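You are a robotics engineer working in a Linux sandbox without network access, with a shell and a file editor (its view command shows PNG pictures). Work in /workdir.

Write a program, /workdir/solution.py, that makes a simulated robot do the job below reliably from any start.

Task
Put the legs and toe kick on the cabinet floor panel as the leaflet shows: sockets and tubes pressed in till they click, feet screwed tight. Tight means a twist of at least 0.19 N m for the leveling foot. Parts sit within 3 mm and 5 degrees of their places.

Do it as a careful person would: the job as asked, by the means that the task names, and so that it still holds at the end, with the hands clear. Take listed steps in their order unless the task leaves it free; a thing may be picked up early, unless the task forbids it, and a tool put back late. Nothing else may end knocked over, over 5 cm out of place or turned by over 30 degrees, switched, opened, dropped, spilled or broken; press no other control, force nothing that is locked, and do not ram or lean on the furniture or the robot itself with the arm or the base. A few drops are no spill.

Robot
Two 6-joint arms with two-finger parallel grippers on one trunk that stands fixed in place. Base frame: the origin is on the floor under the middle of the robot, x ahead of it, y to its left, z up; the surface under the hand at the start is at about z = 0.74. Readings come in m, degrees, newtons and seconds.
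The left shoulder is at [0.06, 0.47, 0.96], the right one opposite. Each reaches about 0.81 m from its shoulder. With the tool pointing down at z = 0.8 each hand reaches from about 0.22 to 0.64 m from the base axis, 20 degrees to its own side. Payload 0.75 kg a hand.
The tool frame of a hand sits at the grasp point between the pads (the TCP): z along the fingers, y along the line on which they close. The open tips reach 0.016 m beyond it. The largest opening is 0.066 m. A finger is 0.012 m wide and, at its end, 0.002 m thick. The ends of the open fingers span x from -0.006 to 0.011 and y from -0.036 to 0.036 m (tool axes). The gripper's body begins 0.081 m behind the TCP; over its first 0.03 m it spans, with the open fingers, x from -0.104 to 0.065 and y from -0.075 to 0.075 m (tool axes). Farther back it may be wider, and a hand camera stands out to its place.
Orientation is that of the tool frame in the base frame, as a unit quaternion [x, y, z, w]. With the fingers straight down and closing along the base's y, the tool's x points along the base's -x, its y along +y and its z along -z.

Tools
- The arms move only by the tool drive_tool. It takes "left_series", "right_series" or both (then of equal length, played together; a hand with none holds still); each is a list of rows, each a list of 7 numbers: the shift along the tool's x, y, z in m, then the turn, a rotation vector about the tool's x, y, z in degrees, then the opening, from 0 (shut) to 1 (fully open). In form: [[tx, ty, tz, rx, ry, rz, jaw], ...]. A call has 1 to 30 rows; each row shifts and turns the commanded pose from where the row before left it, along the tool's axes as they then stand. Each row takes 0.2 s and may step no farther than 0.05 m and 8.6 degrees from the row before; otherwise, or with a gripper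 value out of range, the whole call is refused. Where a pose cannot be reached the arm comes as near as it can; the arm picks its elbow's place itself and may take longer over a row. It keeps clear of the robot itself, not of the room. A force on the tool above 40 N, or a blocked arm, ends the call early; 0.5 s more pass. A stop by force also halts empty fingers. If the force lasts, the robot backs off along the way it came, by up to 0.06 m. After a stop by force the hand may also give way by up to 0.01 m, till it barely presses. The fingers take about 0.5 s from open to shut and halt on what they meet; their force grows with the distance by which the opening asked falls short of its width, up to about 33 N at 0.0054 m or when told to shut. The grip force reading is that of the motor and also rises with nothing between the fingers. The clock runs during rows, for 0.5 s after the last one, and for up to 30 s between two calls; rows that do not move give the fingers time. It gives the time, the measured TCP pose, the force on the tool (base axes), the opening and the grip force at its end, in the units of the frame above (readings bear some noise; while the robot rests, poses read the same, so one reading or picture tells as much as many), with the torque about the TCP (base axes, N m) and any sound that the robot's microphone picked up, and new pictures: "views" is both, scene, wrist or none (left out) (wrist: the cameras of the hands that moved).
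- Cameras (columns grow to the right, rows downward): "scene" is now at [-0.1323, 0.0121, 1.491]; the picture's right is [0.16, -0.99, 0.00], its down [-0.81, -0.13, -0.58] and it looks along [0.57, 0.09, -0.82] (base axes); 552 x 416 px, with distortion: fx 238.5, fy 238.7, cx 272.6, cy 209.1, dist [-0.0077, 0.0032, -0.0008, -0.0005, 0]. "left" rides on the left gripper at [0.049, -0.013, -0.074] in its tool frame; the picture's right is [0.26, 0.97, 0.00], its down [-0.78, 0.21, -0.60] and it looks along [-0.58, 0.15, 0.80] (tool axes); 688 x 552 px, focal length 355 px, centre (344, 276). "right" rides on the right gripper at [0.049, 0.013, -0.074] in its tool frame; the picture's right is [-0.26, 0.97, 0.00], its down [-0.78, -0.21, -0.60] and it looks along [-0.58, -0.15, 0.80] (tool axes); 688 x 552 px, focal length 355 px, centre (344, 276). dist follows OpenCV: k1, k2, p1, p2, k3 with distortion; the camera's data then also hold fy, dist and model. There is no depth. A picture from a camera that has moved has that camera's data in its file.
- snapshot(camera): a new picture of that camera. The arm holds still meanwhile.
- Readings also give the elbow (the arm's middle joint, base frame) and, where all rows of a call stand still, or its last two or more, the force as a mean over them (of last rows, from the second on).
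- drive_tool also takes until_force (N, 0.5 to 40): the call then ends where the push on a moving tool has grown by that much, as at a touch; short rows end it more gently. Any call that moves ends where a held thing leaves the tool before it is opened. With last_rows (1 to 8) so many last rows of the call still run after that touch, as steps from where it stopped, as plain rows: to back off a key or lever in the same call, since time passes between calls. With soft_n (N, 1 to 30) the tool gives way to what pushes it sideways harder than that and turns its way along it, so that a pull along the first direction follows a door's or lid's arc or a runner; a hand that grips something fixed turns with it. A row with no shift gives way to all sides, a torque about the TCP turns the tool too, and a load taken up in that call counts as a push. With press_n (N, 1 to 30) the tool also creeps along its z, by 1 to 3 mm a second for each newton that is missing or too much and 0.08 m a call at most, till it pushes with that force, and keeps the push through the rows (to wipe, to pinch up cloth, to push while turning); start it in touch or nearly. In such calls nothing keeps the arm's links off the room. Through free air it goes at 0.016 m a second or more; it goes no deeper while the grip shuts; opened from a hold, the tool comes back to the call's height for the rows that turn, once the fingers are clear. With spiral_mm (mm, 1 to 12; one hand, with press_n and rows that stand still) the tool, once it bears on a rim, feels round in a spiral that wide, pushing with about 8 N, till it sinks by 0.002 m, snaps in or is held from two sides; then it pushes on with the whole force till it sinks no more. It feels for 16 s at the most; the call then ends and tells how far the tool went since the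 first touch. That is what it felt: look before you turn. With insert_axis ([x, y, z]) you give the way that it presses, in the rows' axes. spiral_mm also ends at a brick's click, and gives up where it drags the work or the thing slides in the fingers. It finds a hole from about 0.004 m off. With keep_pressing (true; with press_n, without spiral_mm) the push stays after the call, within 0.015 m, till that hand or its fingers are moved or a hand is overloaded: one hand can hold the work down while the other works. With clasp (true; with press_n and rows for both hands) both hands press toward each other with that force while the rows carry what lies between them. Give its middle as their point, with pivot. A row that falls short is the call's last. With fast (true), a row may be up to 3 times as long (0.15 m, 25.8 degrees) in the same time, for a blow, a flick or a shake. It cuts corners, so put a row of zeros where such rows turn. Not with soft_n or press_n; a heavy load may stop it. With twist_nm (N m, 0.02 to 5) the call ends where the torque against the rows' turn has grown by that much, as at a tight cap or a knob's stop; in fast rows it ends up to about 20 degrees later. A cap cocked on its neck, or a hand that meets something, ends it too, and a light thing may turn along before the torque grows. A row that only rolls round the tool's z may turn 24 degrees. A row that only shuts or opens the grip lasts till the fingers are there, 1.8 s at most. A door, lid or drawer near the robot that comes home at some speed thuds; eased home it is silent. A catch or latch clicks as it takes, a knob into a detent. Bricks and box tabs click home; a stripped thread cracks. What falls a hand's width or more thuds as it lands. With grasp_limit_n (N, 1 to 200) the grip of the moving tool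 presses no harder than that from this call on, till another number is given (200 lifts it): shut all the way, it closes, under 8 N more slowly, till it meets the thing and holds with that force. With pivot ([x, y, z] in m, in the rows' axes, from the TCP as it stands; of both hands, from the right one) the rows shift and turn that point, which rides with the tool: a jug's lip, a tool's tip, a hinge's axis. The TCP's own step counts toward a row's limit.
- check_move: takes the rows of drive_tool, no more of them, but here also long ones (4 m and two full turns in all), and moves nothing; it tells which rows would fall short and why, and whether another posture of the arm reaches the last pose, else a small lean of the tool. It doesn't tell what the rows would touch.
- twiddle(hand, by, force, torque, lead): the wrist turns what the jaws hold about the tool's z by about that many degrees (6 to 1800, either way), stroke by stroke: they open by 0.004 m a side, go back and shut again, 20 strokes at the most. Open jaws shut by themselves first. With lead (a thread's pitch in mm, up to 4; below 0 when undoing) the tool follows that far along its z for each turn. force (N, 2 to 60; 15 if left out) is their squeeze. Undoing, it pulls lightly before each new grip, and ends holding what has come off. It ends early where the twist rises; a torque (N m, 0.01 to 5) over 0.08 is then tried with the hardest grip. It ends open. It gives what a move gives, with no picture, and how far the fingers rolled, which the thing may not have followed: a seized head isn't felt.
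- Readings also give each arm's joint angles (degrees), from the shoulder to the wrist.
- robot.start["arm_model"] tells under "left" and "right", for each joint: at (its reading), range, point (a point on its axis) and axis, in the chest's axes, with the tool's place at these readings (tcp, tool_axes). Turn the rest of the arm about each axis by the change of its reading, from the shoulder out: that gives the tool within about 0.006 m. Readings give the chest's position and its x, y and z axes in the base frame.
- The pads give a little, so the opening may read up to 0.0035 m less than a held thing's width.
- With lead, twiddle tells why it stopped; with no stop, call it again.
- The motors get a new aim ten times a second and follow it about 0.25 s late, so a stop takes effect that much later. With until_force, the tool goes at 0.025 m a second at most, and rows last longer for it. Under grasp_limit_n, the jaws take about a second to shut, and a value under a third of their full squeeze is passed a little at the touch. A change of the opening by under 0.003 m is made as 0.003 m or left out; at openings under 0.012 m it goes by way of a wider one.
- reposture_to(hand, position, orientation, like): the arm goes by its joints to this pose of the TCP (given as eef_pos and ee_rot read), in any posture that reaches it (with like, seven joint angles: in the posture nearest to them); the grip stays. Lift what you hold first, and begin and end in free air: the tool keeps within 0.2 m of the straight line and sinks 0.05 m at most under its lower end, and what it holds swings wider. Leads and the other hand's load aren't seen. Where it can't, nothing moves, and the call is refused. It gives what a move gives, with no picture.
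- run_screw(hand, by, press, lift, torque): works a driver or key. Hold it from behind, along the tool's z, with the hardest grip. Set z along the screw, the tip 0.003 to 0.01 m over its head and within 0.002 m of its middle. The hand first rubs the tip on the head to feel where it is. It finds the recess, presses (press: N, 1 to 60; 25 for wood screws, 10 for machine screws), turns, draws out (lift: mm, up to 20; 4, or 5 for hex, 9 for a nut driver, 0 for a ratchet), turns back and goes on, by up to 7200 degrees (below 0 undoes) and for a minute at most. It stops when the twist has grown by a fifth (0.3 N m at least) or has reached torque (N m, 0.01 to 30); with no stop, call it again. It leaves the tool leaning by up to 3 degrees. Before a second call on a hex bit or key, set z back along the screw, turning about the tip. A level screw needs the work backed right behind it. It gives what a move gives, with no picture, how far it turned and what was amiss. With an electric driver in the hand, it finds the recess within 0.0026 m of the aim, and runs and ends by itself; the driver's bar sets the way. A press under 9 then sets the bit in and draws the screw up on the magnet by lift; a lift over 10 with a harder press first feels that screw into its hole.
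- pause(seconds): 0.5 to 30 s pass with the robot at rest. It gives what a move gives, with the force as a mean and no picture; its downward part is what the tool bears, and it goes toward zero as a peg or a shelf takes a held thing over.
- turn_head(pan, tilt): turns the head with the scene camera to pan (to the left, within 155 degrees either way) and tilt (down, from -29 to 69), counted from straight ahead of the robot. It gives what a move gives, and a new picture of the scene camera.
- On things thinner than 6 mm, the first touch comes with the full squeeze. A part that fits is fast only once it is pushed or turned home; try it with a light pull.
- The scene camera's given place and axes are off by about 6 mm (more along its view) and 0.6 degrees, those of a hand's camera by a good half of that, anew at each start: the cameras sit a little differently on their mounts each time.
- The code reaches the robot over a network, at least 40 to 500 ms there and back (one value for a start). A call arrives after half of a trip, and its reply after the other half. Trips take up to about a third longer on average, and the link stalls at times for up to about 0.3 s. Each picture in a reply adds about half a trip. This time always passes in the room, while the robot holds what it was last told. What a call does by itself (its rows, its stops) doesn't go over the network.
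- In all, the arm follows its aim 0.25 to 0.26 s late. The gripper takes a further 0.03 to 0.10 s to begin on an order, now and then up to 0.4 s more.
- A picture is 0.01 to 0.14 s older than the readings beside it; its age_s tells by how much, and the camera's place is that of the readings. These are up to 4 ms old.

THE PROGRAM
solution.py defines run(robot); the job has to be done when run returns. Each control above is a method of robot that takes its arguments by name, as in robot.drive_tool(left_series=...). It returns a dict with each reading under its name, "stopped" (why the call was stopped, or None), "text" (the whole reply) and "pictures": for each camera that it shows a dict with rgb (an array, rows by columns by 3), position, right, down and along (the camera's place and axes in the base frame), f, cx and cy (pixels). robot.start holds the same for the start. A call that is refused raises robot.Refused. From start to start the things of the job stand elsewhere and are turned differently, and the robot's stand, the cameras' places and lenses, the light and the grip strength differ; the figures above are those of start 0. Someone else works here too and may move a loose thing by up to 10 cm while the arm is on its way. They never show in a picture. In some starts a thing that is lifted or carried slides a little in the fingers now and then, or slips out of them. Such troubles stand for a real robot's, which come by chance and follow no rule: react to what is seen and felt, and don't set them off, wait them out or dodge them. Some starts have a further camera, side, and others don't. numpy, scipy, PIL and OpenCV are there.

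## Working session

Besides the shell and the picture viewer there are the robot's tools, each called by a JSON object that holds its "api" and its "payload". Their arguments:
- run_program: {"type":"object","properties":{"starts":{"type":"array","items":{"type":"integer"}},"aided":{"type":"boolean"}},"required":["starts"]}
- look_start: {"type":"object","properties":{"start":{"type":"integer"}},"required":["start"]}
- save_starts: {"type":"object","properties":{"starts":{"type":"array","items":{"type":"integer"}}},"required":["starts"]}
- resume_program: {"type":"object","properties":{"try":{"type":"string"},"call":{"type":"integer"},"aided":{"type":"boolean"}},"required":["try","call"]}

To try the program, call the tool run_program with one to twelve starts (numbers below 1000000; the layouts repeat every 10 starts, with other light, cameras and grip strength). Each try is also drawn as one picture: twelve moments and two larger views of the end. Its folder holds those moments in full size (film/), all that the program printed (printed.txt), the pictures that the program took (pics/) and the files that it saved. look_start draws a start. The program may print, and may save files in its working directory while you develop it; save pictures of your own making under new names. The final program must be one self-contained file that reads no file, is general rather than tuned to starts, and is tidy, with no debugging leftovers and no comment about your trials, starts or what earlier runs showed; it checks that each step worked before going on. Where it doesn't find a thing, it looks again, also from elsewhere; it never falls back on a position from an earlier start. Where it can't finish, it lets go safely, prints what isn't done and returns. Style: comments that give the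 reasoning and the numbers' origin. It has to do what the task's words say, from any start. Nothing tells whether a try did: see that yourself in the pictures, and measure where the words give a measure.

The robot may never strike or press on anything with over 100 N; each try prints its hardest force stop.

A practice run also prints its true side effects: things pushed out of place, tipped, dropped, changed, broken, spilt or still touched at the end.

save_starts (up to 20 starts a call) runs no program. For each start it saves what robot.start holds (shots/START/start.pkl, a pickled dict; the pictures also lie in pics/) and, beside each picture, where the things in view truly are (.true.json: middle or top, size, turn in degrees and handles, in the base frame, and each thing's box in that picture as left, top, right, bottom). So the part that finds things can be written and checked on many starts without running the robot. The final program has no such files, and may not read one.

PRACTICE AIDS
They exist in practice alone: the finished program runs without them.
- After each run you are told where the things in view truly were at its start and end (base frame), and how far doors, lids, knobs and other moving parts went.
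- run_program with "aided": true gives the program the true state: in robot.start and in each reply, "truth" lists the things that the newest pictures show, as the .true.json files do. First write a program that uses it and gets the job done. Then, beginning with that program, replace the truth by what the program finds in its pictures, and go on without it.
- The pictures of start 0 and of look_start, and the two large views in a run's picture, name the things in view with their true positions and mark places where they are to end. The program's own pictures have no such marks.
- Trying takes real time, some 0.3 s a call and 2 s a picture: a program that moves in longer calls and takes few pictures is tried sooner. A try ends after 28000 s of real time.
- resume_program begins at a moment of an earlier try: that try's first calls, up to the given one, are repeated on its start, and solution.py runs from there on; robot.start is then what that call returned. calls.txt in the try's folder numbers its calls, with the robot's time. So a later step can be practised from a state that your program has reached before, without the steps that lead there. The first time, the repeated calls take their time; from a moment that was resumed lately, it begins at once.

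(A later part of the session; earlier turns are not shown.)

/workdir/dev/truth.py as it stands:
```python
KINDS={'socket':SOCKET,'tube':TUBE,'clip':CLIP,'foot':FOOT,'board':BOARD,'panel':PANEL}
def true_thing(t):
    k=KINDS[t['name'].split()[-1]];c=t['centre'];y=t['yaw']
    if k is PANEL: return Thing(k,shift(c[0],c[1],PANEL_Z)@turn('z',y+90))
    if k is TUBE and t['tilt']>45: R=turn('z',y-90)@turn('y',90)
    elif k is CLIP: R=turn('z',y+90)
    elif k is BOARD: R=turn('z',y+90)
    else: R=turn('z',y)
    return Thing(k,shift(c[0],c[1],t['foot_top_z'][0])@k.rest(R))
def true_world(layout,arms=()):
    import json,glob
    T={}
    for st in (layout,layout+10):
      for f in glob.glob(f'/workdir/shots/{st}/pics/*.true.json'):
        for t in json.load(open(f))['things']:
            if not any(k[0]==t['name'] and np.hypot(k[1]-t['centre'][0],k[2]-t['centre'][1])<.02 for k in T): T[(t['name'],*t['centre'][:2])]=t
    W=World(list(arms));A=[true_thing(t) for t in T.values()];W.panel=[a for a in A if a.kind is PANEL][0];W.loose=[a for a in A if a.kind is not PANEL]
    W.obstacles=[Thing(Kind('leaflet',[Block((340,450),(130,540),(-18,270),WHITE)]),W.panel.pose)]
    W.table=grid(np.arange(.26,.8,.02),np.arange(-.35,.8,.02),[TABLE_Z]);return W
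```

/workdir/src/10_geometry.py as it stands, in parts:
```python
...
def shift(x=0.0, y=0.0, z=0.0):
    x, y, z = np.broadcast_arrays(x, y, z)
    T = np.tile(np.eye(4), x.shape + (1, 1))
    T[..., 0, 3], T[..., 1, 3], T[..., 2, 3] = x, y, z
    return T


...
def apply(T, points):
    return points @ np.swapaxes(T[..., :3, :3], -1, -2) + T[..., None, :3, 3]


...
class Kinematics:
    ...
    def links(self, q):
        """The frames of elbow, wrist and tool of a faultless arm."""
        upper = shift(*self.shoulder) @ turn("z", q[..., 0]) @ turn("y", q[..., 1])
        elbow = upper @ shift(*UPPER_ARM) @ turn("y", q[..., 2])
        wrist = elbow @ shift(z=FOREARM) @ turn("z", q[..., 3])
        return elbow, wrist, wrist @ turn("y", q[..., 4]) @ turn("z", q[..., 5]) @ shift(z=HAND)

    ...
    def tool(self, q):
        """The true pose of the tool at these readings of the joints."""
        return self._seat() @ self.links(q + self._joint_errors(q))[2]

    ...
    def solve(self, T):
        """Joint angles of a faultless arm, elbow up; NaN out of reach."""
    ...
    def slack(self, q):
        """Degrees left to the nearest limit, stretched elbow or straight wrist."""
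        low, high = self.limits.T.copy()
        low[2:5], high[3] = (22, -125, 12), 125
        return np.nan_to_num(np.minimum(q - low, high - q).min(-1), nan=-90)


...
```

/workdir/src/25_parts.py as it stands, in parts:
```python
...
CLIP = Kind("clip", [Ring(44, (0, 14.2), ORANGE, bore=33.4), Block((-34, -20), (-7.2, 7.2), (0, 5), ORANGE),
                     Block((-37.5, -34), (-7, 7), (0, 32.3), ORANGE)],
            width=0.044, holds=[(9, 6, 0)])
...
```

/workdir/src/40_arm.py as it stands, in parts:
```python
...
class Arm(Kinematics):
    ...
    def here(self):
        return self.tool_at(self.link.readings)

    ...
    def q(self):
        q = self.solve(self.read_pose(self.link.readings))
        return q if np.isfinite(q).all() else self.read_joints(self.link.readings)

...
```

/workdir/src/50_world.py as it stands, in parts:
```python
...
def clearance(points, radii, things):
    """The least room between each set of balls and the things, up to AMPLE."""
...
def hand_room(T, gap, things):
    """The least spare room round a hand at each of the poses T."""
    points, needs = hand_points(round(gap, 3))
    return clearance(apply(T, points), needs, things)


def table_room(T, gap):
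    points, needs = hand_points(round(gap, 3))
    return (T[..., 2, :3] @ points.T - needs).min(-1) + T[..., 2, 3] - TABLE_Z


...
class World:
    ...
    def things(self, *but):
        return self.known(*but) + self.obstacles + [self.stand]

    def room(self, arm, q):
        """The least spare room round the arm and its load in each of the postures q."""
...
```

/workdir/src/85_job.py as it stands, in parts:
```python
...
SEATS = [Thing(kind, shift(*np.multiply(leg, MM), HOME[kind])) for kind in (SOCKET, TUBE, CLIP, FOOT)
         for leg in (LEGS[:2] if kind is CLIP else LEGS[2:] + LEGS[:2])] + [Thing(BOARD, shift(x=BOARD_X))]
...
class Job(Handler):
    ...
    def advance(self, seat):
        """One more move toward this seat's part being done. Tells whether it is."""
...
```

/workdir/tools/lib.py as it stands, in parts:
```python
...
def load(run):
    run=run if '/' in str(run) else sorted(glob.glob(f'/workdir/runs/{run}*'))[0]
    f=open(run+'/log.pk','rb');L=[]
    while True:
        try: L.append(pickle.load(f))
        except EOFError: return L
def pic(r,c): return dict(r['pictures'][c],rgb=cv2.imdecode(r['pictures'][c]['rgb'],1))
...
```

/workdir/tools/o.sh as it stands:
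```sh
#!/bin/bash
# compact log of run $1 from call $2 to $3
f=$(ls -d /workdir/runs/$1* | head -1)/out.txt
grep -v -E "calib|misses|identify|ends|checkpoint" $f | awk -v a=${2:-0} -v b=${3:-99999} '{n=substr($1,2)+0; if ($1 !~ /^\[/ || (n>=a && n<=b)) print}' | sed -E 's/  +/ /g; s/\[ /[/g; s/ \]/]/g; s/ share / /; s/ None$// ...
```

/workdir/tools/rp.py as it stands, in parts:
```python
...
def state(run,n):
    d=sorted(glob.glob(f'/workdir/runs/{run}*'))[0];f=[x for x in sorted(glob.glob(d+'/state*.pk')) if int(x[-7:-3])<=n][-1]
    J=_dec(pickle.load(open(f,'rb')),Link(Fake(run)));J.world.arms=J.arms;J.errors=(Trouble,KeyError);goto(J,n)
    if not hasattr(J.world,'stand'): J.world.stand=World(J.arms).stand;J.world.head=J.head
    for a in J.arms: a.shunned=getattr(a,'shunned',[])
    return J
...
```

View /workdir/runs/023_start22/film.png

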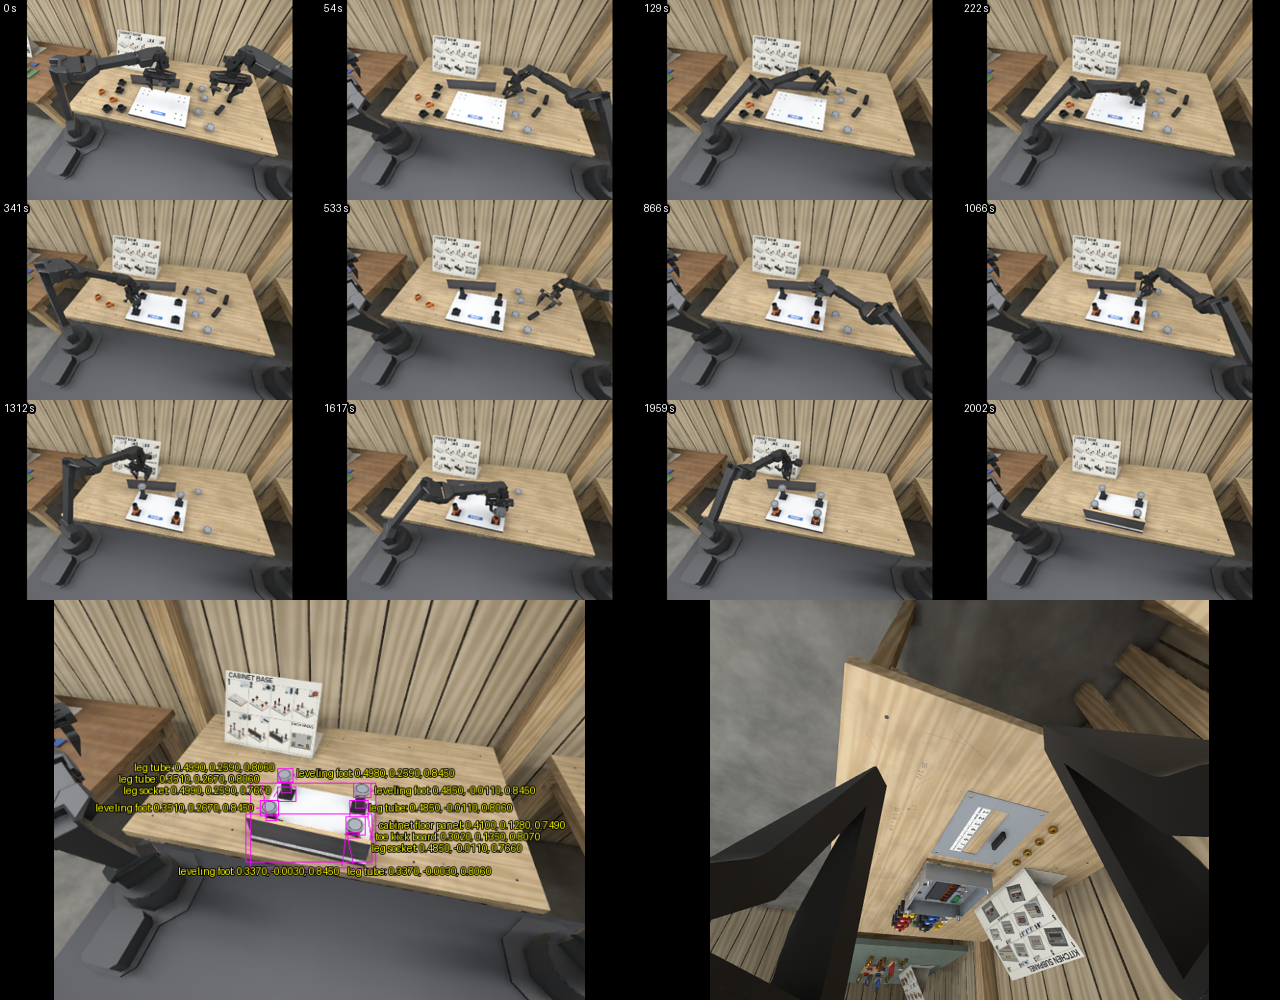

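```bash
cd /workdir; cat tools/lib.py | head -30; cat tools/m.py; cat > /tmp/a.py <<'E'
exec(open('/workdir/tools/rp.py').read())
for run,n in (('023_start27',65),('023_start20',293),('023_start20',451),('023_start26',795)):
    J=state(run,n);print(run,n)
    for o in J.world.obstacles: 
        c=apply(o.pose,o.kind.corners);print('  obst',o.kind.name,c.min(0).round(3),c.max(0).round(3),len(o.kind.solids))
    for a in J.arms: print(' ',a.side,a.q.round(),a.here[:3,3].round(3),J.world.room(a,a.q[None]),a.slack(a.q))
E
python3 /tmp/a.py; sed -n 1,212p src/60_find.py
```

```text
import glob,pickle,sys,time
sys.path.insert(0,'/workdir/tools')
for _f in sorted(glob.glob('/workdir/src/[0-8]*.py')): exec(compile(open(_f).read(),_f,'exec'))
from mont import mont
np.set_printoptions(precision=4,suppress=True,linewidth=200)
def draw(view,things,others=(),zoom=1,box=None,spacing=3):
    im=np.clip(view.rgb[...,::-1],0,255).astype(np.uint8).copy()
    im=(255*(im/255.)**.75).astype(np.uint8)
    im[view.hidden]=im[view.hidden]*.8+[40,0,0]
    e=expected_edges(view,things,others,spacing) if things else None
    if box=='auto':
        u=view.project(e.points);c=(u.min(0)+u.max(0))/2;r=np.ptp(u,axis=0).max()/2+12;box=[int(max(0,c[0]-r)),int(max(0,c[1]-r)),int(c[0]+r),int(c[1]+r)];zoom=zoom/(2*r)
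    box=box or [0,0,im.shape[1],im.shape[0]]
    im=cv2.resize(im[box[1]:box[3],box[0]:box[2]],None,fx=zoom,fy=zoom,interpolation=cv2.INTER_CUBIC)
    if e is not None:
      g=find_edges(view,e,1.2)
      for u,k in zip(view.project(e.points),g):
        cv2.circle(im,tuple(((u-box[:2]+.5)*zoom*16-8).astype(int)),16 if zoom>1.5 else 10,(0,255,0) if abs(k)<.8 else (0,0,255),-1,cv2.LINE_AA,4)
    return im
def dims(make,x0,obs,sigma,iters=6,free=None,scales=(3,2,1.5,1.2,1.2,1.2)):
    """obs: list of [views, pose, others]; fits dims x (mm) and the poses jointly"""
    x=np.array(x0,float);n=len(x)
    for it in range(iters):
        A=np.eye(n)*.05;b=np.zeros(n);sc=scales[min(it,len(scales)-1)];tot=[0,0];K=make(x);Ks=[make(x+np.eye(n)[k]*1e-3) for k in range(n)]
        for o in obs:
            th=Thing(K,o[1]);f=fit(o[0],[th],o[2],at(th.pose),sigma,(sc,));o[1]=f.move@o[1];th=Thing(K,o[1]);Js=[];gs=[];tot[0]+=f.found;tot[1]+=f.sought
            for v in o[0]:
                e=expected_edges(v,[th],o[2]);g=find_edges(v,e,sc);ok=~np.isnan(g)
                if not ok.any(): continue
                eye=apply(inv(th.pose),v.eye[None])[0];step=3*norm(th.middle-v.eye)/v.focal[0]
import sys,glob,cv2,numpy as np
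d=sorted(glob.glob(f'/workdir/runs/{sys.argv[1]}*'))[0];ims=[]
for a in sys.argv[2:]:
    n=''.join(c for c in a if c.isdigit());t=a[len(n):]
    f=sorted(glob.glob(f'{d}/d{int(n):04d}{t}*.jpg'))
    if f: ims.append(cv2.imread(f[-1]))
    else: print('none',a)
k=2 if len(ims) in (2,4) else min(3,len(ims));ims=[cv2.resize(i,(688,552)) for i in ims]
while len(ims)%k: ims.append(0*ims[0])
im=np.vstack([np.hstack(ims[i:i+k]) for i in range(0,len(ims),k)])
if k==3: im=cv2.resize(im,None,fx=.8,fy=.8,interpolation=cv2.INTER_AREA)
cv2.imwrite('/tmp/m.png',im)
023_start27 65
  obst leaflet [0.734 0.35  0.74 ] [0.881 0.846 1.04 ] 12
  left [  8.  52.  60.  17.  50. -31.] [0.656 0.607 0.796] [0.0113] 17.624696785085398
  right [-55. -25. 105.   0.  90.  -0.] [ 0.197 -0.675  1.111] [0.016] 36.096580898801506
023_start20 293
  obst leaflet [0.62  0.353 0.74 ] [0.973 0.844 1.04 ] 13
  left [-29.  39.  94.   8. 105.  10.] [0.342 0.347 0.853] [0.016] 21.251184873036152
  right [-56. -25. 106.   0.  90.  -0.] [ 0.209 -0.694  1.111] [0.016] 36.26814469715035
023_start20 451
  obst leaflet [0.62  0.353 0.74 ] [0.973 0.844 1.04 ] 13
  left [  -9.   42.   99.   69.   50. -130.] [0.572 0.525 0.782] [0.0056] 27.86335873737805
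  right [-55. -25. 105.   0.  90.   1.] [ 0.213 -0.696  1.116] [0.016] 36.3070685015027
023_start26 795
  obst leaflet [0.624 0.337 0.74 ] [1.037 0.839 1.04 ] 13
  left [-22.  31.  70.   1.  79. -51.] [0.531 0.284 0.93 ] [0.014] 39.012749629456444
  right [-55. -26. 106.   0.  90.  -0.] [ 0.209 -0.675  1.111] [0.016] 35.86598232483813


# ---------------------------------------------------------------------------
# Finding things: colour tells where to look, edges tell what is there
# ---------------------------------------------------------------------------

# The table seen from above, and the part of it that a hand can get to.
CELL = 0.004
MAP = grid(np.arange(300) * CELL + 0.1, span(1.2, CELL), [TABLE_Z]).reshape(300, -1, 3)
IN_REACH = np.hypot(MAP[..., 0] - 0.06, np.abs(MAP[..., 1]) - 0.47) < 0.82
AHEAD = IN_REACH & (MAP[..., 0] > 0.25) & (np.abs(MAP[..., 1]) < 0.6)
PART_HEIGHT = 0.018     # of a loose part's middle, roughly


def from_above(view, height):
    """The colour that the view has over each cell of the map at this height; NaN where it has none."""
    pixels = view.project(MAP + height * UP)
    return np.where(view.shows(pixels)[..., None], lookup(view.rgb, pixels), np.nan)


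def tints(colours, table):
    """Masks of the cells that are plain wood, not wood at all, and white.

    Colours count relative to the table's, which cancels the light and the camera's cast."""
    sample = colours[table & ~np.isnan(colours[..., 0])]
    red, green, blue = np.moveaxis(colours / (np.median(sample, 0) if len(sample) else np.nan), -1, 0)
    # For the same red, grey has about 1.6 times the blue of this wood, and orange 0.6 times the green.
    grey, orange = blue > 1.22 * red, green < 0.8 * red
    return ~grey & ~orange & (red > 0.7), grey | orange | (red < 0.4), grey & (blue > 1.3)


def disc(radius):
    return (np.hypot(*np.meshgrid(span(radius, CELL), span(radius, CELL))) <= radius).astype(np.uint8)


def grown(mask, radius):
    """Wider by this radius, or narrower if it is below zero."""
    return (cv2.dilate if radius > 0 else cv2.erode)(mask.astype(np.uint8), disc(abs(radius))) > 0


def patches(mask, least):
    """The connected patches of more than `least` square metres, without their holes, largest first."""
    labels, _ = ndimage.label(ndimage.binary_fill_holes(mask))
    areas = np.bincount(labels[labels > 0], minlength=1) * CELL ** 2
    return [labels == label for label in np.argsort(-areas) if areas[label] > least]


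def hull(mask):
    corners = cv2.convexHull(np.argwhere(mask)[:, ::-1].astype(np.int32))
    return cv2.fillConvexPoly(np.zeros(mask.shape, np.uint8), corners, 1) > 0


def rectangle(patch):
    """The least rectangle round a patch: a frame with y along its length, and its width and length."""
    centre, size, yaw = cv2.minAreaRect(MAP[patch][:, :2].astype(np.float32))
    return shift(*centre, TABLE_Z) @ turn("z", yaw + 90 * (size[0] > size[1])), np.sort(size)


def steps(half, step, yaws=(0,)):
    """Level shifts and turns, as steps of a frame."""
    x, y, yaw = grid(span(half, step), span(half, step), yaws).T
    return np.stack([x, y, 0 * x, 0 * x, 0 * x, yaw], 1)


def level(pose, z):
    return shift(*pose[:2, 3], z) @ turn("z", heading(pose[:3, 0]))


def find_panel(view, fitted):
    """The panel's pose as the view has it, or None. Its label and holes tell front from back."""
    for patch in patches(tints(from_above(view, PANEL_Z - TABLE_Z), AHEAD)[2], 0.04):
        frame, size = rectangle(patch)
        if norm(size - (0.26, 0.38)) < 0.05:
            poses = level(frame, PANEL_Z) @ turn("z", np.array([0, 180]))
            fits = [search([view], [Thing(PANEL, pose), *(part.moved(pose) for part in fitted)], [], pose,
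                           [0.02, 0.02, 0.006, 0.6, 0.6, 3], steps(0.02, 0.004, span(4, 2)), blur=1.5) for pose in poses]
            best = np.argmax([result.merit for result in fits])
            trace("panel", [(round(f.merit), round(float(f.share), 2)) for f in fits])
            if fits[best].share > 0.5:
                return fits[best].move @ poses[best]
    return None


def find_room(view, world):
    """The table top, and a fence of posts at the foot of whatever tall white thing stands on it: the leaflet."""
    wood, _, white = tints(from_above(view, 0), AHEAD)
    panel = world.inset(MAP) > -0.04
    # Gaps of a part's size are bridged; narrow wood, such as the table's legs, is left out.
    core = patches(grown(grown(wood & IN_REACH | panel, 0.032), -0.1), 0)[0]
    world.top = grown(hull(grown(core, 0.08) & wood), -0.012)
    world.obstacles = []
    for patch in patches(white & ~panel, 0.02):
        world.top &= ~grown(hull(patch), 0.028)
        rays = (MAP[patch] - view.eye)[:, :2]
        sectors = np.round(heading(rays) / 2)
        feet = [min(rays[sectors == sector], key=norm) for sector in np.unique(sectors)]
        posts = [Ring(80, (0, 300), WHITE, centre=(view.eye[:2] + foot + 0.04 * unit(foot)) / MM) for foot in feet]
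        world.obstacles.append(Thing(Kind("leaflet", posts), shift(z=TABLE_Z)))


def find_board(view, world):
    """The board, standing on its edge, or None. Its pockets tell which way it faces."""
    def best_of(poses, half):
        fits = [search([view], [Thing(BOARD, pose)], world.assembly, pose, [half / 2, half / 2, 0.002, 0.3, 0.3, 6],
                       steps(half, 0.005, span(9, 1.5)), blur=1.5) for pose in poses]
        best = np.argmax([result.merit for result in fits])
        trace("board", [(round(f.merit), round(float(f.share), 2)) for f in fits])
        good = fits[best].share > 0.65 and fits[best].found > 27
        return Thing(BOARD, level(fits[best].move @ poses[best], TABLE_Z)) if good else None

    def guesses():
        for board in world.lying(BOARD):
            yield best_of([board.pose], 0.02)
            yield best_of(board.pose @ turn("z", span(36, 18)), 0.11)
        # The board's face covers a strip that is wider than any other part.
        _, foreign, white = tints(from_above(view, 0.05), world.top)
        faces = ndimage.binary_fill_holes(grown(foreign & ~white & grown(world.top, 0.04), CELL))
        for half_width in (0.028, 0.02):
            for frame, size in map(rectangle, patches(grown(grown(faces, -half_width), half_width - CELL), 0.012)):
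                if size[0] < 0.17 and 0.3 < size[1] < 0.55:
                    yield best_of(frame @ turn("z", np.array([0, 180])), 0.06)

    return next(filter(None, guesses()), None)


def oddities(view, world, things):
    """The cells at which the view shows something else than bare table or panel, though none of `things` is there."""
    colours = from_above(view, PART_HEIGHT)
    cells = world.top & ~np.isnan(colours[..., 0])
    _, expected, owner = cast(view.eye, unit(MAP[cells] + PART_HEIGHT * UP - view.eye), things)
    table, panel = np.zeros((2, *cells.shape), bool)
    table[cells], panel[cells] = owner < 0, norm(expected - WHITE) < 5
    # Known things and the picture's blur reach a little beyond their outlines.
    table, panel = (mask & ~grown(cells & ~mask, 0.008) for mask in (table, panel))
    odd = table & tints(colours, table)[1]
    if panel.any():
        odd |= panel & (colours[..., 2] < 0.8 * np.median(colours[panel, 2]))
    return odd


def spots(odd, least=0.16):
    """The middles of patches that cover this share of a part-sized disc."""
    cover = cv2.filter2D(odd.astype(np.float32), -1, disc(0.024) / disc(0.024).sum())
    cover = cv2.GaussianBlur(cover, (0, 0), 2)
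    return list(MAP[(cover > least) & (cover >= cv2.dilate(cover, disc(0.028)))] + PART_HEIGHT * UP)


def identify(view, world, spot, kinds):
    """The part that lies at a spot, or None."""
    frame, known = shift(*spot[:2], PANEL_Z if world.inset(spot) > 0 else TABLE_Z), world.known()
    moves = frame @ from_step(steps(0.03, 0.002)) @ inv(frame)
    fits = []
    for kind in kinds:
        guesses = []
        for lie in kind.lies():
            part = Thing(kind, frame @ lie)
            guesses += [(merit, part.moved(move)) for move, merit in zip(*best_moves(view, [part], known, moves, 2.5, 2))]
        fits += [(fit([view], [part], known, shift(*part.middle), [0.005, 0.005, 0.002, 0.5, 0.5, 10], (6, 4, 2, 1.2)), part)
                 for _, part in sorted(guesses, key=lambda guess: -guess[0])[:8 if kind is TUBE else 3]]
    seen, part = max(fits, key=lambda pair: pair[0].merit)
    trace("identify", part.kind.name, view, part, seen)
    if seen.share < 0.53 or seen.found < 20:
        return None
    part = part.settled(seen.move, view.eye)
    if part.kind is TUBE:
        check_ends(view, part, known)
    return part


def check_ends(view, tube, others):
    """Weigh what the view tells of a tube's ends. Tells whether they had to be swapped."""
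    tube.evidence += open_end_evidence(view, tube, others)
    trace("ends", round(tube.evidence, 1))
    swapped = tube.evidence < 0
    if swapped:
        tube.pose = tube.pose @ shift(z=2 * TUBE.middle[2]) @ turn("x", 180)
    tube.evidence = min(abs(tube.evidence), 2.5)
    return swapped


def open_end_evidence(view, tube, others):
    """Over 1 if the view shows a tube's open end where its pose has it, under -1 if at the other end."""
    def brightness(points):
        """The logarithm of the light at points on the tube; NaN where they are hidden."""
        points = apply(tube.pose, points.reshape(-1, 3))
        pixels = view.project(points)
        free = cast(view.eye, unit(points - view.eye), others)[0] > norm(points - view.eye)
        light = ndimage.map_coordinates(view.light.mean(2), pixels.T[::-1], order=1, mode="nearest")
        return np.where(view.shows(pixels) & free, np.log(light + 1e-3), np.nan)

    def circles(radii, heights, angles):
        r, z, a = grid(radii, heights, np.radians(angles)).T
        return np.stack([r * np.cos(a), r * np.sin(a), z], 1) * MM

    eye = apply(inv(tube.pose), view.eye[None])[0]
    evidence = 0.0
    # Seen end on, a bore has under a quarter of the rim's light; a closed end is even.
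    for height, sign in ((85, 1), (0, -1)):
        if sign * unit(eye - height * MM * UP)[2] > 0.35:
            bore, rim = (brightness(circles(radii, [height], range(0, 360, 15))) for radii in ([3, 6, 9], [14]))
            if np.isfinite(bore).mean() > 0.8 and np.isfinite(rim).mean() > 0.5:
                evidence += sign * np.clip((np.nanmedian(rim) - np.nanpercentile(bore, 25) - 0.7) / 0.25, -2, 3)
    # Seen from the side, a fine seam runs round it 24 mm from the open end.
    heights = np.arange(10, 75, 0.25)
    flank = brightness(circles([15.8], heights, heading(eye) + span(50, 4))).reshape(len(heights), -1)
    lines = ndimage.gaussian_filter1d(flank, 1.5, axis=0) - ndimage.gaussian_filter1d(flank, 4, axis=0)
    counts = np.isfinite(lines).sum(1)
    profile = np.abs(np.nansum(lines, 1)) / np.sqrt(np.maximum(counts, 1))
    if (counts > 5).mean() > 0.25:
        here, there = (profile[np.abs(heights - height) < 3].max() / np.percentile(profile[counts > 5], 75) for height in (61, 24))
        evidence += np.clip((max(here, 3) - max(there, 3)) / 2, -3, 3)
    return evidence
```

```bash
cd /workdir; cat >> tools/rp.py <<'E'
class Stop(BaseException): pass
class Tape(Fake):
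    def __getattr__(s,name):
        def f(**k):
            if s.n+1 not in s.L or s.n>=s.until: raise Stop('end')
            nm,kk,r=s.L[s.n+1]
            if nm!=name or (name=='snapshot' and kk!=k): raise Stop(f'diverged at {s.n+1}: {nm} {name}')
            s.n+=1;return dict(r,pictures={c:pic(r,c) for c in r.get('pictures',{})})
        return f
    snapshot=property(lambda s:s.__getattr__('snapshot'))
def replay(run,n,until=99999,before=None):
    """from the last checkpoint <= n, the present code runs on the logged replies; returns J and the locals of the frames at the trouble"""
    d=sorted(glob.glob(f'/workdir/runs/{run}*'))[0];n0=[int(x[-7:-3]) for x in sorted(glob.glob(d+'/state*.pk')) if int(x[-7:-3])<=n][-1]
    J=state(run,n0);R=Tape(run);R.n=n0;R.until=until;J.link.robot=R
    if before: before(J)
    try:
        while True:
            seat=SEATS[J.done]
            if J.advance(seat):
                if seat.kind is not CLIP: J.world.fitted[-1]=replace(seat)
                J.done+=1
    except (Trouble,Stop) as e:
        tb=e.__traceback__;F={}
        while tb: F[tb.tb_frame.f_code.co_name]=tb.tb_frame.f_locals;tb=tb.tb_next
        print('ended at',R.n,repr(e),list(F)[1:]);return J,F
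def checkpoint(J): pass
E
cat > /tmp/a.py <<'E'
exec(open('/workdir/tools/rp.py').read())
def why(J,arm,q):
    W=J.world;T=arm.tool(q);gap=arm.load.kind.width if arm.load else arm.opening
    elbow,wrist,_=arm.links(q);fore=np.linspace(elbow[:3,3],wrist[:3,3],7)
    out={}
    for t in W.things():
        r=min(hand_room(T[None],gap,[t])[0],clearance(fore[None],.045,[t])[0], clearance(apply(T@arm.load.pose,arm.load.kind.outline)[None],0,[t])[0] if arm.load else 1)
        if r<.0155: out[t.kind.name]=round(r*1000,1)
    return out,round(table_room(T,gap)*1000)
for run,n in (('023_start27',65),('023_start20',293),('023_start20',451),('023_start26',795)):
    J,F=replay(run,n)
    if 'travel' not in F: continue
    arm,q=F['travel']['arm'],F['travel']['q'];print(arm.q.round(),q.round(),arm.slack(q),why(J,arm,arm.q),why(J,arm,q))
    for lift in (0.03,.06,.1,.15):
        for qq in (arm.q,q):
            T=arm.links(qq)[2];o=arm.solve(shift(z=lift)@T);print('   ',lift,o.round(),why(J,arm,o) if np.isfinite(o).all() else '')
E
python3 /tmp/a.py
```

```text
ended at 65 Trouble('the left arm has no free way') ['advance', 'install', 'enter', 'bring', 'travel']
[  8.  52.  60.  17.  50. -31.] [-42.  48.  63.  -4.  49.  24.] 21.50665159256441 ({'leaflet': np.float64(14.3)}, 37) ({}, 60)
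    0.03 [  8.  50.  59.  16.  53. -30.] ({'leaflet': np.float64(14.0)}, 67)
    0.03 [-42.  46.  62.  -4.  53.  23.] ({}, 90)
    0.06 [  8.  48.  57.  15.  57. -29.] ({'leaflet': np.float64(13.7)}, 97)
    0.06 [-42.  44.  60.  -3.  57.  23.] ({}, 120)
    0.1 [  8.  45.  53.  14.  62. -27.] ({'leaflet': np.float64(13.2)}, 137)
    0.1 [-42.  42.  56.  -3.  63.  23.] ({}, 160)
    0.15 [  8.  44.  46.  13.  71. -25.] ({}, 187)
    0.15 [-42.  41.  48.  -3.  72.  22.] ({}, 210)
ended at 294 Stop('diverged at 295: drive_tool snapshot') ['advance', 'make_way', 'take', 'sight_board', 'head_view', 'call', 'f']
ended at 445 Stop('diverged at 446: snapshot snapshot') ['advance', 'make_way', 'take', 'sight_board', 'head_view', 'call', 'f']
ended at 690 Stop('diverged at 691: snapshot drive_tool') ['advance', 'finish', 'examine', 'look_at', 'travel', 'move', 'command', 'call', 'f']
[-15.   8. 111. -24.  40.  49.] [-19.   9.  98.  -4.  63.  38.] 50.93112679305842 ({}, 171) ({}, 200)
    0.03 [-15.   6. 108. -22.  45.  46.] ({}, 201)
    0.03 [-19.   8.  94.  -4.  68.  38.] ({}, 230)
    0.06 [-15.   4. 104. -20.  50.  43.] ({}, 231)
    0.06 [-19.   7.  90.  -3.  74.  38.] ({}, 260)
    0.1 [-15.   2.  99. -18.  57.  40.] ({}, 271)
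    0.1 [-19.   6.  83.  -3.  81.  37.] ({}, 300)
    0.15 [-15.   1.  90. -17.  66.  37.] ({}, 321)
    0.15 [-19.   8.  72.  -3.  91.  37.] ({}, 350)
```

```bash
cd /workdir; tools/o.sh 023_start20 | grep -E "==|TROUB" | head -14; tools/o.sh 023_start20 293 460 | cut -c1-140 | head -70; ls runs/023_start20/state*  | sed 's/.*state//' | tr '\n' ' '
```

```text
[57 142s] == the socket at the rear right left 1.0 True 0.0 tilts 0.0 0.0
[80 182s] == the socket at the rear left left 1.0 True 0.0 tilts 0.0 0.0
[114 233s] == the socket at the front right left 1.0 True 0.0 tilts 0.0 0.0
[137 267s] == the socket at the front left left 1.5 True 0.0 tilts 10.0 10.0
[163 302s] == make way board left 8.1 0 [388. 688. 740. -0. -0. -150.]
[180 330s] == the tube at the rear right right 8.1 True 0.0 tilts 40.0 50.0
[204 374s] == the tube at the rear left left 7.6 True 0.0 tilts 30.0 60.0
[228 418s] == the tube at the front right left 9.5 True 0.0 tilts 30.0 60.0
[253 458s] == the tube at the front left right 21.6 False 0.0 tilts 36.0 20.0
[268 488s] == the tube at the front left left 6.9 True 0.0 tilts 30.0 60.0
[293 530s] == the clip at the front right left 1.7 True 0.0 tilts 0.0 0.0
[293 530s] TROUBLE the left arm has no free way
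[297 537s] == make way board left 8.1 0 [388. 688. 740. -0. -0. -150.]
[313 556s] == the clip at the front right left 1.7 True 0.0 tilts 0.0 0.0
[293 530s] seat 0.76 n 95 [-0.6 0.3 -0.4 0. 0. 0.]
[293 530s] part tube 0.87 n 122 [0.4 -0.4 0.4 0.4 0.4 -0.]
[293 530s] off [0.1 -0. 0.4 0.6 0. -0.]
[293 530s] DONE the tube at the front left
[293 530s] == the clip at the front right left 1.7 True 0.0 tilts 0.0 0.0
[293 530s] TROUBLE the left arm has no free way
[297 537s] panel [(292, 0.94), (120, 0.63)]
[297 537s] board [(68, 0.94)]
[297 537s] == make way board left 8.1 0 [388. 688. 740. -0. -0. -150.]
[299 541s] head 0.94 n 305 [0. -0.5 -0.2 -0. -0. -0.1]
[299 541s] held board 0.83 n 58 [0.5 -1.1 0. 0. -0. 0.1]
[300 541s] take board 0.70 n 215 [0.4 0.4 0.4 0.5 -0.5 -0.1]
[302 545s] at grasp [-0.5 0.3 -0.7 0.3 -0.1 0.1] [1.3 0.7 1.4]
[303 546s] gripped 0.0158 [0.5 1.6 4.9]
[306 547s] head 0.93 n 301 [0. -0.6 -0.2 -0. -0. -0.1]
[306 547s] held board 0.80 n 67 [0.3 -1. -1.1 0.1 -0.2 0.]
[309 549s] head 0.93 n 303 [0. -0.6 -0.2 -0. -0. -0.1]
[309 549s] held board 0.79 n 67 [-0. -0.3 0.1 -0.1 -0.1 0.]
[311 553s] down [-0.8 -1.5 -0.3 0.1 0.1 -0.1] [0.2 1.1 1.7]
[313 556s] == the clip at the front right left 1.7 True 0.0 tilts 0.0 0.0
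[315 559s] take clip 0.85 n 155 [-0.6 -0.9 0.4 0.1 0.1 0.4]
[318 565s] at grasp [0.6 0.1 0.6 -0.3 -0. -0.2] [1.5 -0.8 -1.7]
[319 566s] gripped 0.0429 [1.4 -0.2 0.3]
[321 567s] held clip 0.77 n 281 [0.5 0.1 1.6 -0.3 0.1 0.1]
[321 567s] TROUBLE the left arm has no free way
[327 575s] TROUBLE the left arm has no free way
[331 583s] held clip 0.80 n 339 [0. -0. 0. -0. 0.2 -0.]
[333 586s] down [0.7 -1.5 1. -0.2 -0.3 0.] [-1.5 3. 14.]
[338 594s] panel [(277, 0.91), (121, 0.63)]
[338 594s] board [(68, 0.94)]
[338 594s] forgotten clip [0.3 0.24 0.7742]
[379 657s] == make way board left 7.4 0 [388. 688. 740. -0. -0. -150.]
[381 664s] head 0.94 n 295 [0. -0.6 -0.2 -0. -0. -0.1]
[381 664s] held board 0.83 n 58 [0. -0.9 0. 0. -0. 0.1]
[382 664s] take board 0.72 n 213 [-1.4 -0.8 0. -0.9 1.6 -0.1]
[384 669s] at grasp [0.4 0. 1.4 -0.1 -0. 0.2] [0.6 -0.2 2.1]
[385 670s] gripped 0.0158 [-0.4 -1.4 3.5]
[388 671s] head 0.94 n 297 [0. -0.6 -0.2 0. -0. -0.1]
[388 671s] held board 0.76 n 66 [0.2 -1.9 -0.8 -0.1 -0.1 0.]
[391 673s] head 0.94 n 297 [0. -0.6 -0.2 0. -0. -0.1]
[391 673s] held board 0.79 n 68 [0. -0.4 -0.2 0.2 0. 0.]
[393 677s] down [-1.5 0.2 -1.1 -0.2 0.4 -0.2] [-1.2 1.2 3.7]
[395 680s] == the clip at the front right left 1.8 True 0.0 tilts 0.0 0.0
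[397 685s] take clip 0.52 n 167 [0.3 0.1 1.2 0. 0. 4.2]
[400 690s] at grasp [0.7 -0.6 0.8 0.2 0.1 0.3] [0.1 -1.8 1.8]
[401 691s] gripped 0.0422 [0.2 -1. 4.3]
[403 692s] held clip 0.71 n 250 [0.1 -0. 0.1 0. 0.7 1.9]
[405 697s] held clip 0.72 n 228 [0.1 0. -0.1 -0.1 -0.2 -0.1]
[405 697s] seat 0.90 n 271 [0.1 -0.4 0.9 -0.1 0.1 -0.1]
[409 702s] over [0.9 -0.3 3.6 0. 0. 0.]
[411 705s] wiggle [-0.8 1.2 -4.7 0.1 0. -0.1] [0.9 -2.8 2.5]
[412 707s] slid [-1. 0.8 7.3 0. -0.5 -0.4] [2. -3.5 3.1]
[413 707s] held clip 0.63 n 110 [-0.1 0. -0.1 0.1 0.2 3.7]
[413 707s] seat 0.71 n 232 [-0.2 0.3 -0. -0.4 0.1 0.1]
[414 711s] slid [-0.7 0.6 0.9 -0.1 0. 0.4] [1.3 -1.3 10.5]
[419 716s] seat 0.83 n 337 [-0.1 0.5 0.5 -0.1 0.1 -0.1]
[419 716s] part clip 0.81 n 149 [-0.8 0.3 0. 0.8 -0.4 15.4]
[419 716s] off [-0.7 0.6 0.9 0.9 0. 15.4]
[419 716s] == the clip at the front right left 0.0 True 0.0 tilts 1.0 0.0
[421 721s] take clip 0.80 n 145 [0.1 0.2 0.5 0. 0.1 -0.4]
[423 724s] at grasp [-0.1 -0.6 -0.5 0.2 -0.1 0.] [1. -0.4 1.2]
[424 726s] gripped 0.0422 [-1.1 1.7 3.8]
[429 730s] held clip 0.76 n 316 [-0.2 -0.1 0.4 -0.5 0.6 -0.3]
[431 732s] held clip 0.81 n 328 [-0. -0. 0. -0.1 0.1 -0.]
[431 732s] seat 0.92 n 241 [-1.2 0.6 0.3 -0.1 -0. -0.2]
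[433 734s] over [0.6 0.3 6.1 0. 0. 0.]
[435 737s] wiggle [-0.4 1.3 -3.2 -0. 0.1 -0.2] [0.9 -2.5 2.8]
[436 739s] wiggle [-1.4 3. -11.5 0.6 0.5 -0.2] [1.6 -4.5 3.7]
[437 740s] slid [-2.8 3.8 7.6 -0.2 -0.2 -0.6] [3.2 -5.1 3.9]
[438 740s] held clip 0.72 n 193 [-0.3 -0. 1. -0.2 -1.1 -0.1]
0057.pk 0079.pk 0080.pk 0113.pk 0114.pk 0136.pk 0137.pk 0162.pk 0163.pk 0180.pk 0203.pk 0204.pk 0227.pk 0228.pk 0252.pk 0253.pk 0268.pk 0292.pk 0293.pk 0297.pk 0313.pk 0379.pk 0395.pk 0418.pk 0419.pk 0443.pk 0444.pk 
```

View /workdir/runs/023_start20/film.png

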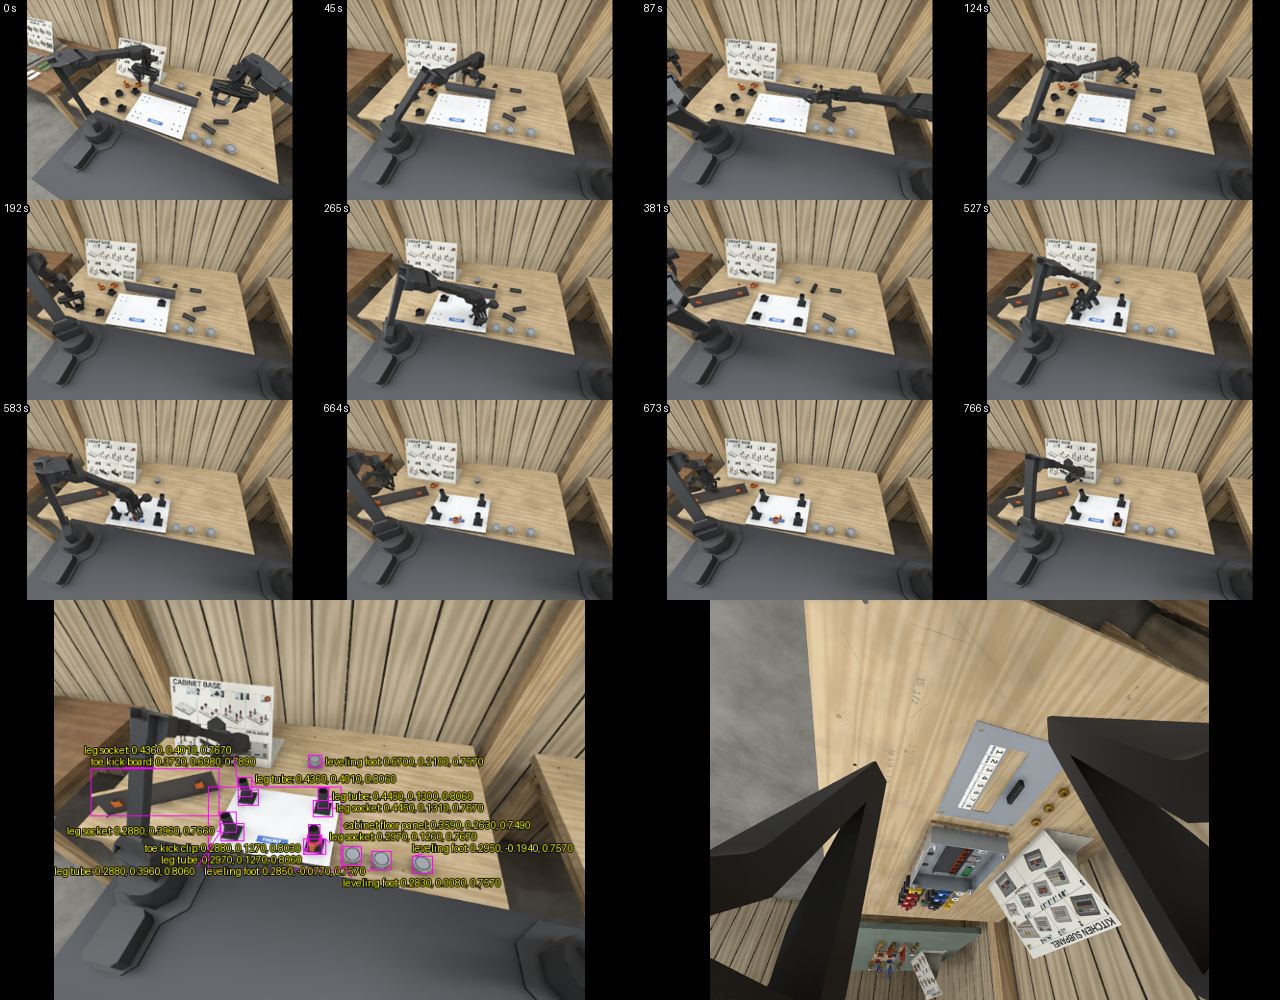

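```bash
cd /workdir; for s in 21 22 25; do n=$(grep -E "DONE the foot at the front left" runs/023_start$s/out.txt | sed -E 's/\[([0-9]+).*/\1/'); echo "--- $s"; tools/o.sh 023_start$s $n | grep -v -E "true|^ |^$|Trace|During|Trouble:|Runtime| head " | cut -c1-120 | awk '!s[$0]++' | head -42; done
```

```text
--- 21
[1042 1883s] seat 0.85 n 301 [-0.1 -0. -0.5 0.1 0.1 0.1]
[1042 1883s] part foot 0.88 n 250 [-0.9 -0. -0.1 -0.1 -0.1 0.]
[1042 1883s] off [-0.4 -0.7 1.3 0.6 0. 0.]
[1042 1883s] DONE the foot at the front left
[1044 1887s] seat 0.88 n 735 [0.2 -0.7 -0.3 -0.1 -0. 0.1]
[1044 1887s] part clip 0.79 n 117 [0.2 0.6 0. -0. 0.4 -0.1]
[1044 1887s] clip miss -0.1 0.6
[1046 1890s] seat 0.87 n 680 [0.8 0.5 -0.4 0. -0. 0.1]
[1046 1890s] part clip 0.82 n 119 [0.9 -0. 0.1 -0.1 0.4 -0.1]
[1046 1890s] clip miss 0.9 -0.4
[1049 1897s] nudged 0.0164 0.001101450489766731 [-2.2 1.4 1.7 -0.2 0. -0.8]
[1052 1900s] seat 0.87 n 690 [-0.1 -0. -0.4 0. -0.1 -0.1]
[1052 1900s] part clip 0.80 n 120 [0.3 -0.1 -0.3 -0. 0.2 0.5]
[1052 1900s] clip miss 0.5 0.1
[1052 1900s] == the board left 3.6 True -20 tilts 10.0 10.0
[1054 1905s] held board 1.00 n 41 [0.7 0.3 0. 0. 0. 0.1]
[1055 1905s] take board 1.00 n 298 [-0.9 0.3 0.8 0. 0.3 -0.2]
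[1058 1911s] at grasp [-1. -2.5 0.1 0.3 -0.1 -0.4] [11.8 -6.2 -1.5]
[1059 1912s] gripped 0.0158 [1.6 -1.3 -0.1]
[1062 1914s] held board 0.95 n 39 [0.2 0.6 0.5 -1.3 0. 0.1]
[1065 1919s] held board 0.96 n 76 [-0.5 1.4 -2.6 0.5 -0.1 -0.1]
[1067 1922s] seat 0.99 n 135 [-0.7 0.2 -0.2 0. -0. -0.1]
[1069 1922s] held board 0.93 n 71 [-1. -0.7 -2.4 -0. 0.2 0.1]
[1073 1929s] over [-0.5 -0.5 2.8 0. 0. 0.]
[1075 1932s] sunk [0.4 -0.6 15.4 -0.3 -0.1 0.2] [-1.6 -0.7 -1.4]
[1076 1933s] sunk [0.1 -1. 9.6 -0.3 0.1 0.3] [-1.7 -0.8 -0.4]
[1077 1935s] sunk [-0. 0.6 3.5 0.1 0.1 0.1] [-2.5 0.6 -0.3]
[1078 1936s] sunk [0.5 0.8 2.6 0.2 0. 0.] [-4.6 5.8 16.8]
[1084 1944s] seat 0.87 n 368 [0.8 -1.5 -0.6 -0. -0.1 0.2]
[1084 1944s] part board 0.98 n 260 [2. -0.4 -5.8 -0.8 3.2 -0.6]
[1084 1944s] off [-0.7 -1.1 -3.1 3.3 0. -0.7]
[1084 1944s] TROUBLE no hand can get there
[1088 1952s] board [(75, 0.89)]
[1088 1952s] TROUBLE no hand can get there
[1091 1954s] board [(65, 0.89)]
[1091 1954s] TROUBLE no hand can get there
[1094 1957s] board [(65, 0.89)]
[1094 1957s] TROUBLE no hand can get there
[1097 1960s] board [(65, 0.89)]
[1097 1960s] TROUBLE no hand can get there
[1100 1963s] board [(65, 0.89)]
[1100 1963s] TROUBLE no hand can get there
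--- 22
[1081 1927s] seat 0.81 n 436 [-0.4 0.2 -1. 0. -0.3 -0.]
[1081 1927s] part foot 0.90 n 253 [-0.3 -0.1 0.1 -0. 0.1 -0.]
[1081 1927s] off [0.2 -0.2 1.6 0.6 0. 0.]
[1081 1927s] DONE the foot at the front left
[1083 1930s] seat 0.86 n 734 [-0.5 0.1 -0.6 0. -0.1 -0.2]
[1083 1930s] part clip 0.80 n 109 [0.9 -0.4 -0.1 -0.1 0.4 8.4]
[1083 1930s] clip miss -6.0 8.5
[1086 1937s] nudged 0.0146 0.0010505387891896183 [-1.3 -2.3 0.9 0.1 -0.2 0.]
[1089 1941s] seat 0.85 n 708 [0. 0. -0.9 0. -0.1 0.]
[1089 1941s] part clip 0.78 n 104 [0.2 0.8 0.4 -0. 0.3 -6.3]
[1089 1941s] clip miss -1.2 2.1
[1092 1948s] nudged 0.0157 0.0009473361365417033 [-0.8 0.2 1.3 0.3 -0.3 -0.1]
[1095 1951s] seat 0.86 n 707 [0.1 0.3 -0.6 0.1 -0.1 -0.]
[1095 1951s] part clip 0.75 n 99 [0.1 0.4 -0.1 -0.2 0.2 -2.5]
[1095 1951s] clip miss 0.7 -0.4
[1097 1954s] seat 0.86 n 665 [-0.4 -0.1 -0.2 0.1 -0.1 0.2]
[1097 1954s] part clip 0.79 n 118 [0.9 0.2 0.1 -0.3 0.3 2.5]
[1097 1954s] clip miss -0.8 2.3
[1097 1954s] == the board left 0.9 True -5 tilts 10.0 10.0
[1099 1959s] held board 1.00 n 52 [0.3 0.7 0. -0. 0. 0.1]
[1100 1959s] take board 0.78 n 237 [-0.5 -0.3 1.2 -0.4 0.4 -0.1]
[1102 1963s] at grasp [0.3 0.6 -1. -0.1 -0.2 0.2] [1.1 0.4 1.4]
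[1103 1964s] gripped 0.0159 [-1.6 1.5 3.5]
[1106 1966s] held board 0.80 n 47 [-0.1 0.2 -0.4 0.1 0.2 -0.]
[1109 1971s] held board 1.00 n 86 [0.3 -0.7 0.2 -0.1 0.2 -0.1]
[1111 1975s] seat 1.00 n 80 [-0.3 0. -0.3 0. -0. -0.]
[1113 1975s] held board 0.98 n 83 [-0.2 0.3 -0.3 -0.3 0.3 0.]
[1116 1980s] over [0.2 -0. 3.9 0. 0. 0.]
[1118 1983s] sunk [0.7 -0.3 16. -0.1 -0.1 0.1] [0.2 -0.9 -1.]
[1119 1984s] sunk [0.3 -0.4 8.8 -0.1 -0. 0.2] [1. 0.6 -1.3]
[1120 1986s] sunk [-0. 1.2 2.9 0.3 0.1 0.] [0.1 0.1 -0.6]
[1121 1987s] sunk [0.9 -0.7 0.3 -0.1 -0.2 -0.2] [0.9 0.2 8.4]
[1127 1994s] seat 0.87 n 392 [0.3 -0.4 -1.2 0.1 -0.1 -0.2]
[1127 1994s] part board 1.00 n 226 [2.2 -0. -5.7 -0.1 2.5 -0.1]
[1127 1994s] off [0. -0.1 -5.1 2.6 0. -0.1]
[1127 1994s] DONE the board
[1130 2002s] real 3361 cpu 89
--- 25
[1119 2371s] seat 0.82 n 460 [0.2 -0.7 -0.6 0.2 -0.2 -0.]
[1119 2371s] part foot 0.86 n 256 [-0. 0.2 -0.2 -0. -0.1 0.]
[1119 2371s] off [-0.3 -0.4 1. 0.3 0. 0.]
[1119 2371s] DONE the foot at the front left
[1121 2375s] seat 0.86 n 734 [1. -1.6 0.6 -0.1 -0.3 0.1]
[1121 2375s] part clip 0.79 n 118 [0.6 -1.2 0.3 -0.6 0.4 -3.5]
[1121 2375s] clip miss 1.5 -2.9
[1124 2383s] nudged 0.0176 0.0025932122954665238 [1.5 -0.4 2.3 -0.1 0. -0.3]
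[1127 2387s] seat 0.85 n 737 [-0.3 0.6 -0.3 0.1 -0.2 0.]
[1127 2387s] part clip 0.78 n 118 [0.2 -0.3 -0.2 -0.3 0.3 2.8]
[1127 2387s] clip miss -0.6 -0.0
[1129 2391s] seat 0.83 n 668 [-0.5 -0.1 -0.4 0.1 -0.2 0.2]
[1129 2391s] part clip 0.76 n 110 [1.3 -0.6 -0. -0. 0.5 -2.7]
[1129 2391s] clip miss 1.6 -2.6
[1133 2401s] nudged 0.0176 0.0021860096866618828 [-1.8 -0.6 -0.3 -0. -0.1 -0.5]
[1136 2404s] seat 0.84 n 663 [0. 0.5 -0.7 0.1 -0.2 0.]
[1136 2404s] part clip 0.75 n 114 [0.3 -0.3 -0.3 0.1 0.3 3.4]
[1136 2404s] clip miss -0.9 0.8
[1136 2404s] == the board left 0.3 True 0 tilts 0.0 0.0
[1138 2409s] held board 0.85 n 51 [2.3 -0.8 0.1 -0. 0.1 0.6]
[1139 2409s] take board 0.52 n 183 [-0.6 -0.1 -0.2 0. 0. 0.2]
[1141 2414s] at grasp [-0.1 0.2 0.8 0.2 -0.2 -0.3] [0.7 1.6 2.3]
[1142 2416s] gripped 0.0156 [0.7 0.3 6.5]
[1145 2417s] held board 0.74 n 54 [0.7 -0.6 2.5 -0.2 0. -0.1]
[1148 2424s] held board 0.96 n 87 [-0. 1. -1.2 0.1 0.2 -0.1]
[1150 2429s] seat 0.99 n 152 [-0.5 -0.1 -0.1 -0. -0.1 -0.2]
[1152 2429s] held board 1.00 n 89 [-0.1 -0.4 -0.8 0.1 0.2 -0.1]
[1155 2436s] over [-0. 0. 4.8 0. 0. 0.]
[1157 2439s] sunk [1.2 -0.2 16.4 -0.1 -0.1 -0.1] [0.4 0. -1.2]
[1158 2441s] sunk [-0.6 2. 8.6 0.5 0.3 0.2] [0.9 1.6 -2.6]
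[1159 2442s] sunk [0.1 -1.6 4.3 -0.3 -0.1 0.1] [0.9 -1.8 -2.2]
[1160 2444s] sunk [0.4 -0.7 0.3 -0.1 -0.2 0.] [0.3 -0.2 6.4]
[1166 2453s] seat 0.87 n 378 [-0. -1.2 -0.7 -0.1 -0.1 0.]
[1166 2453s] part board 0.98 n 264 [1.5 -0.4 -4.4 -1.1 2.6 -0.3]
[1166 2453s] off [-0.8 -1.3 -3.9 2.8 0. -0.3]
[1166 2453s] DONE the board
[1169 2462s] real 4023 cpu 139
```

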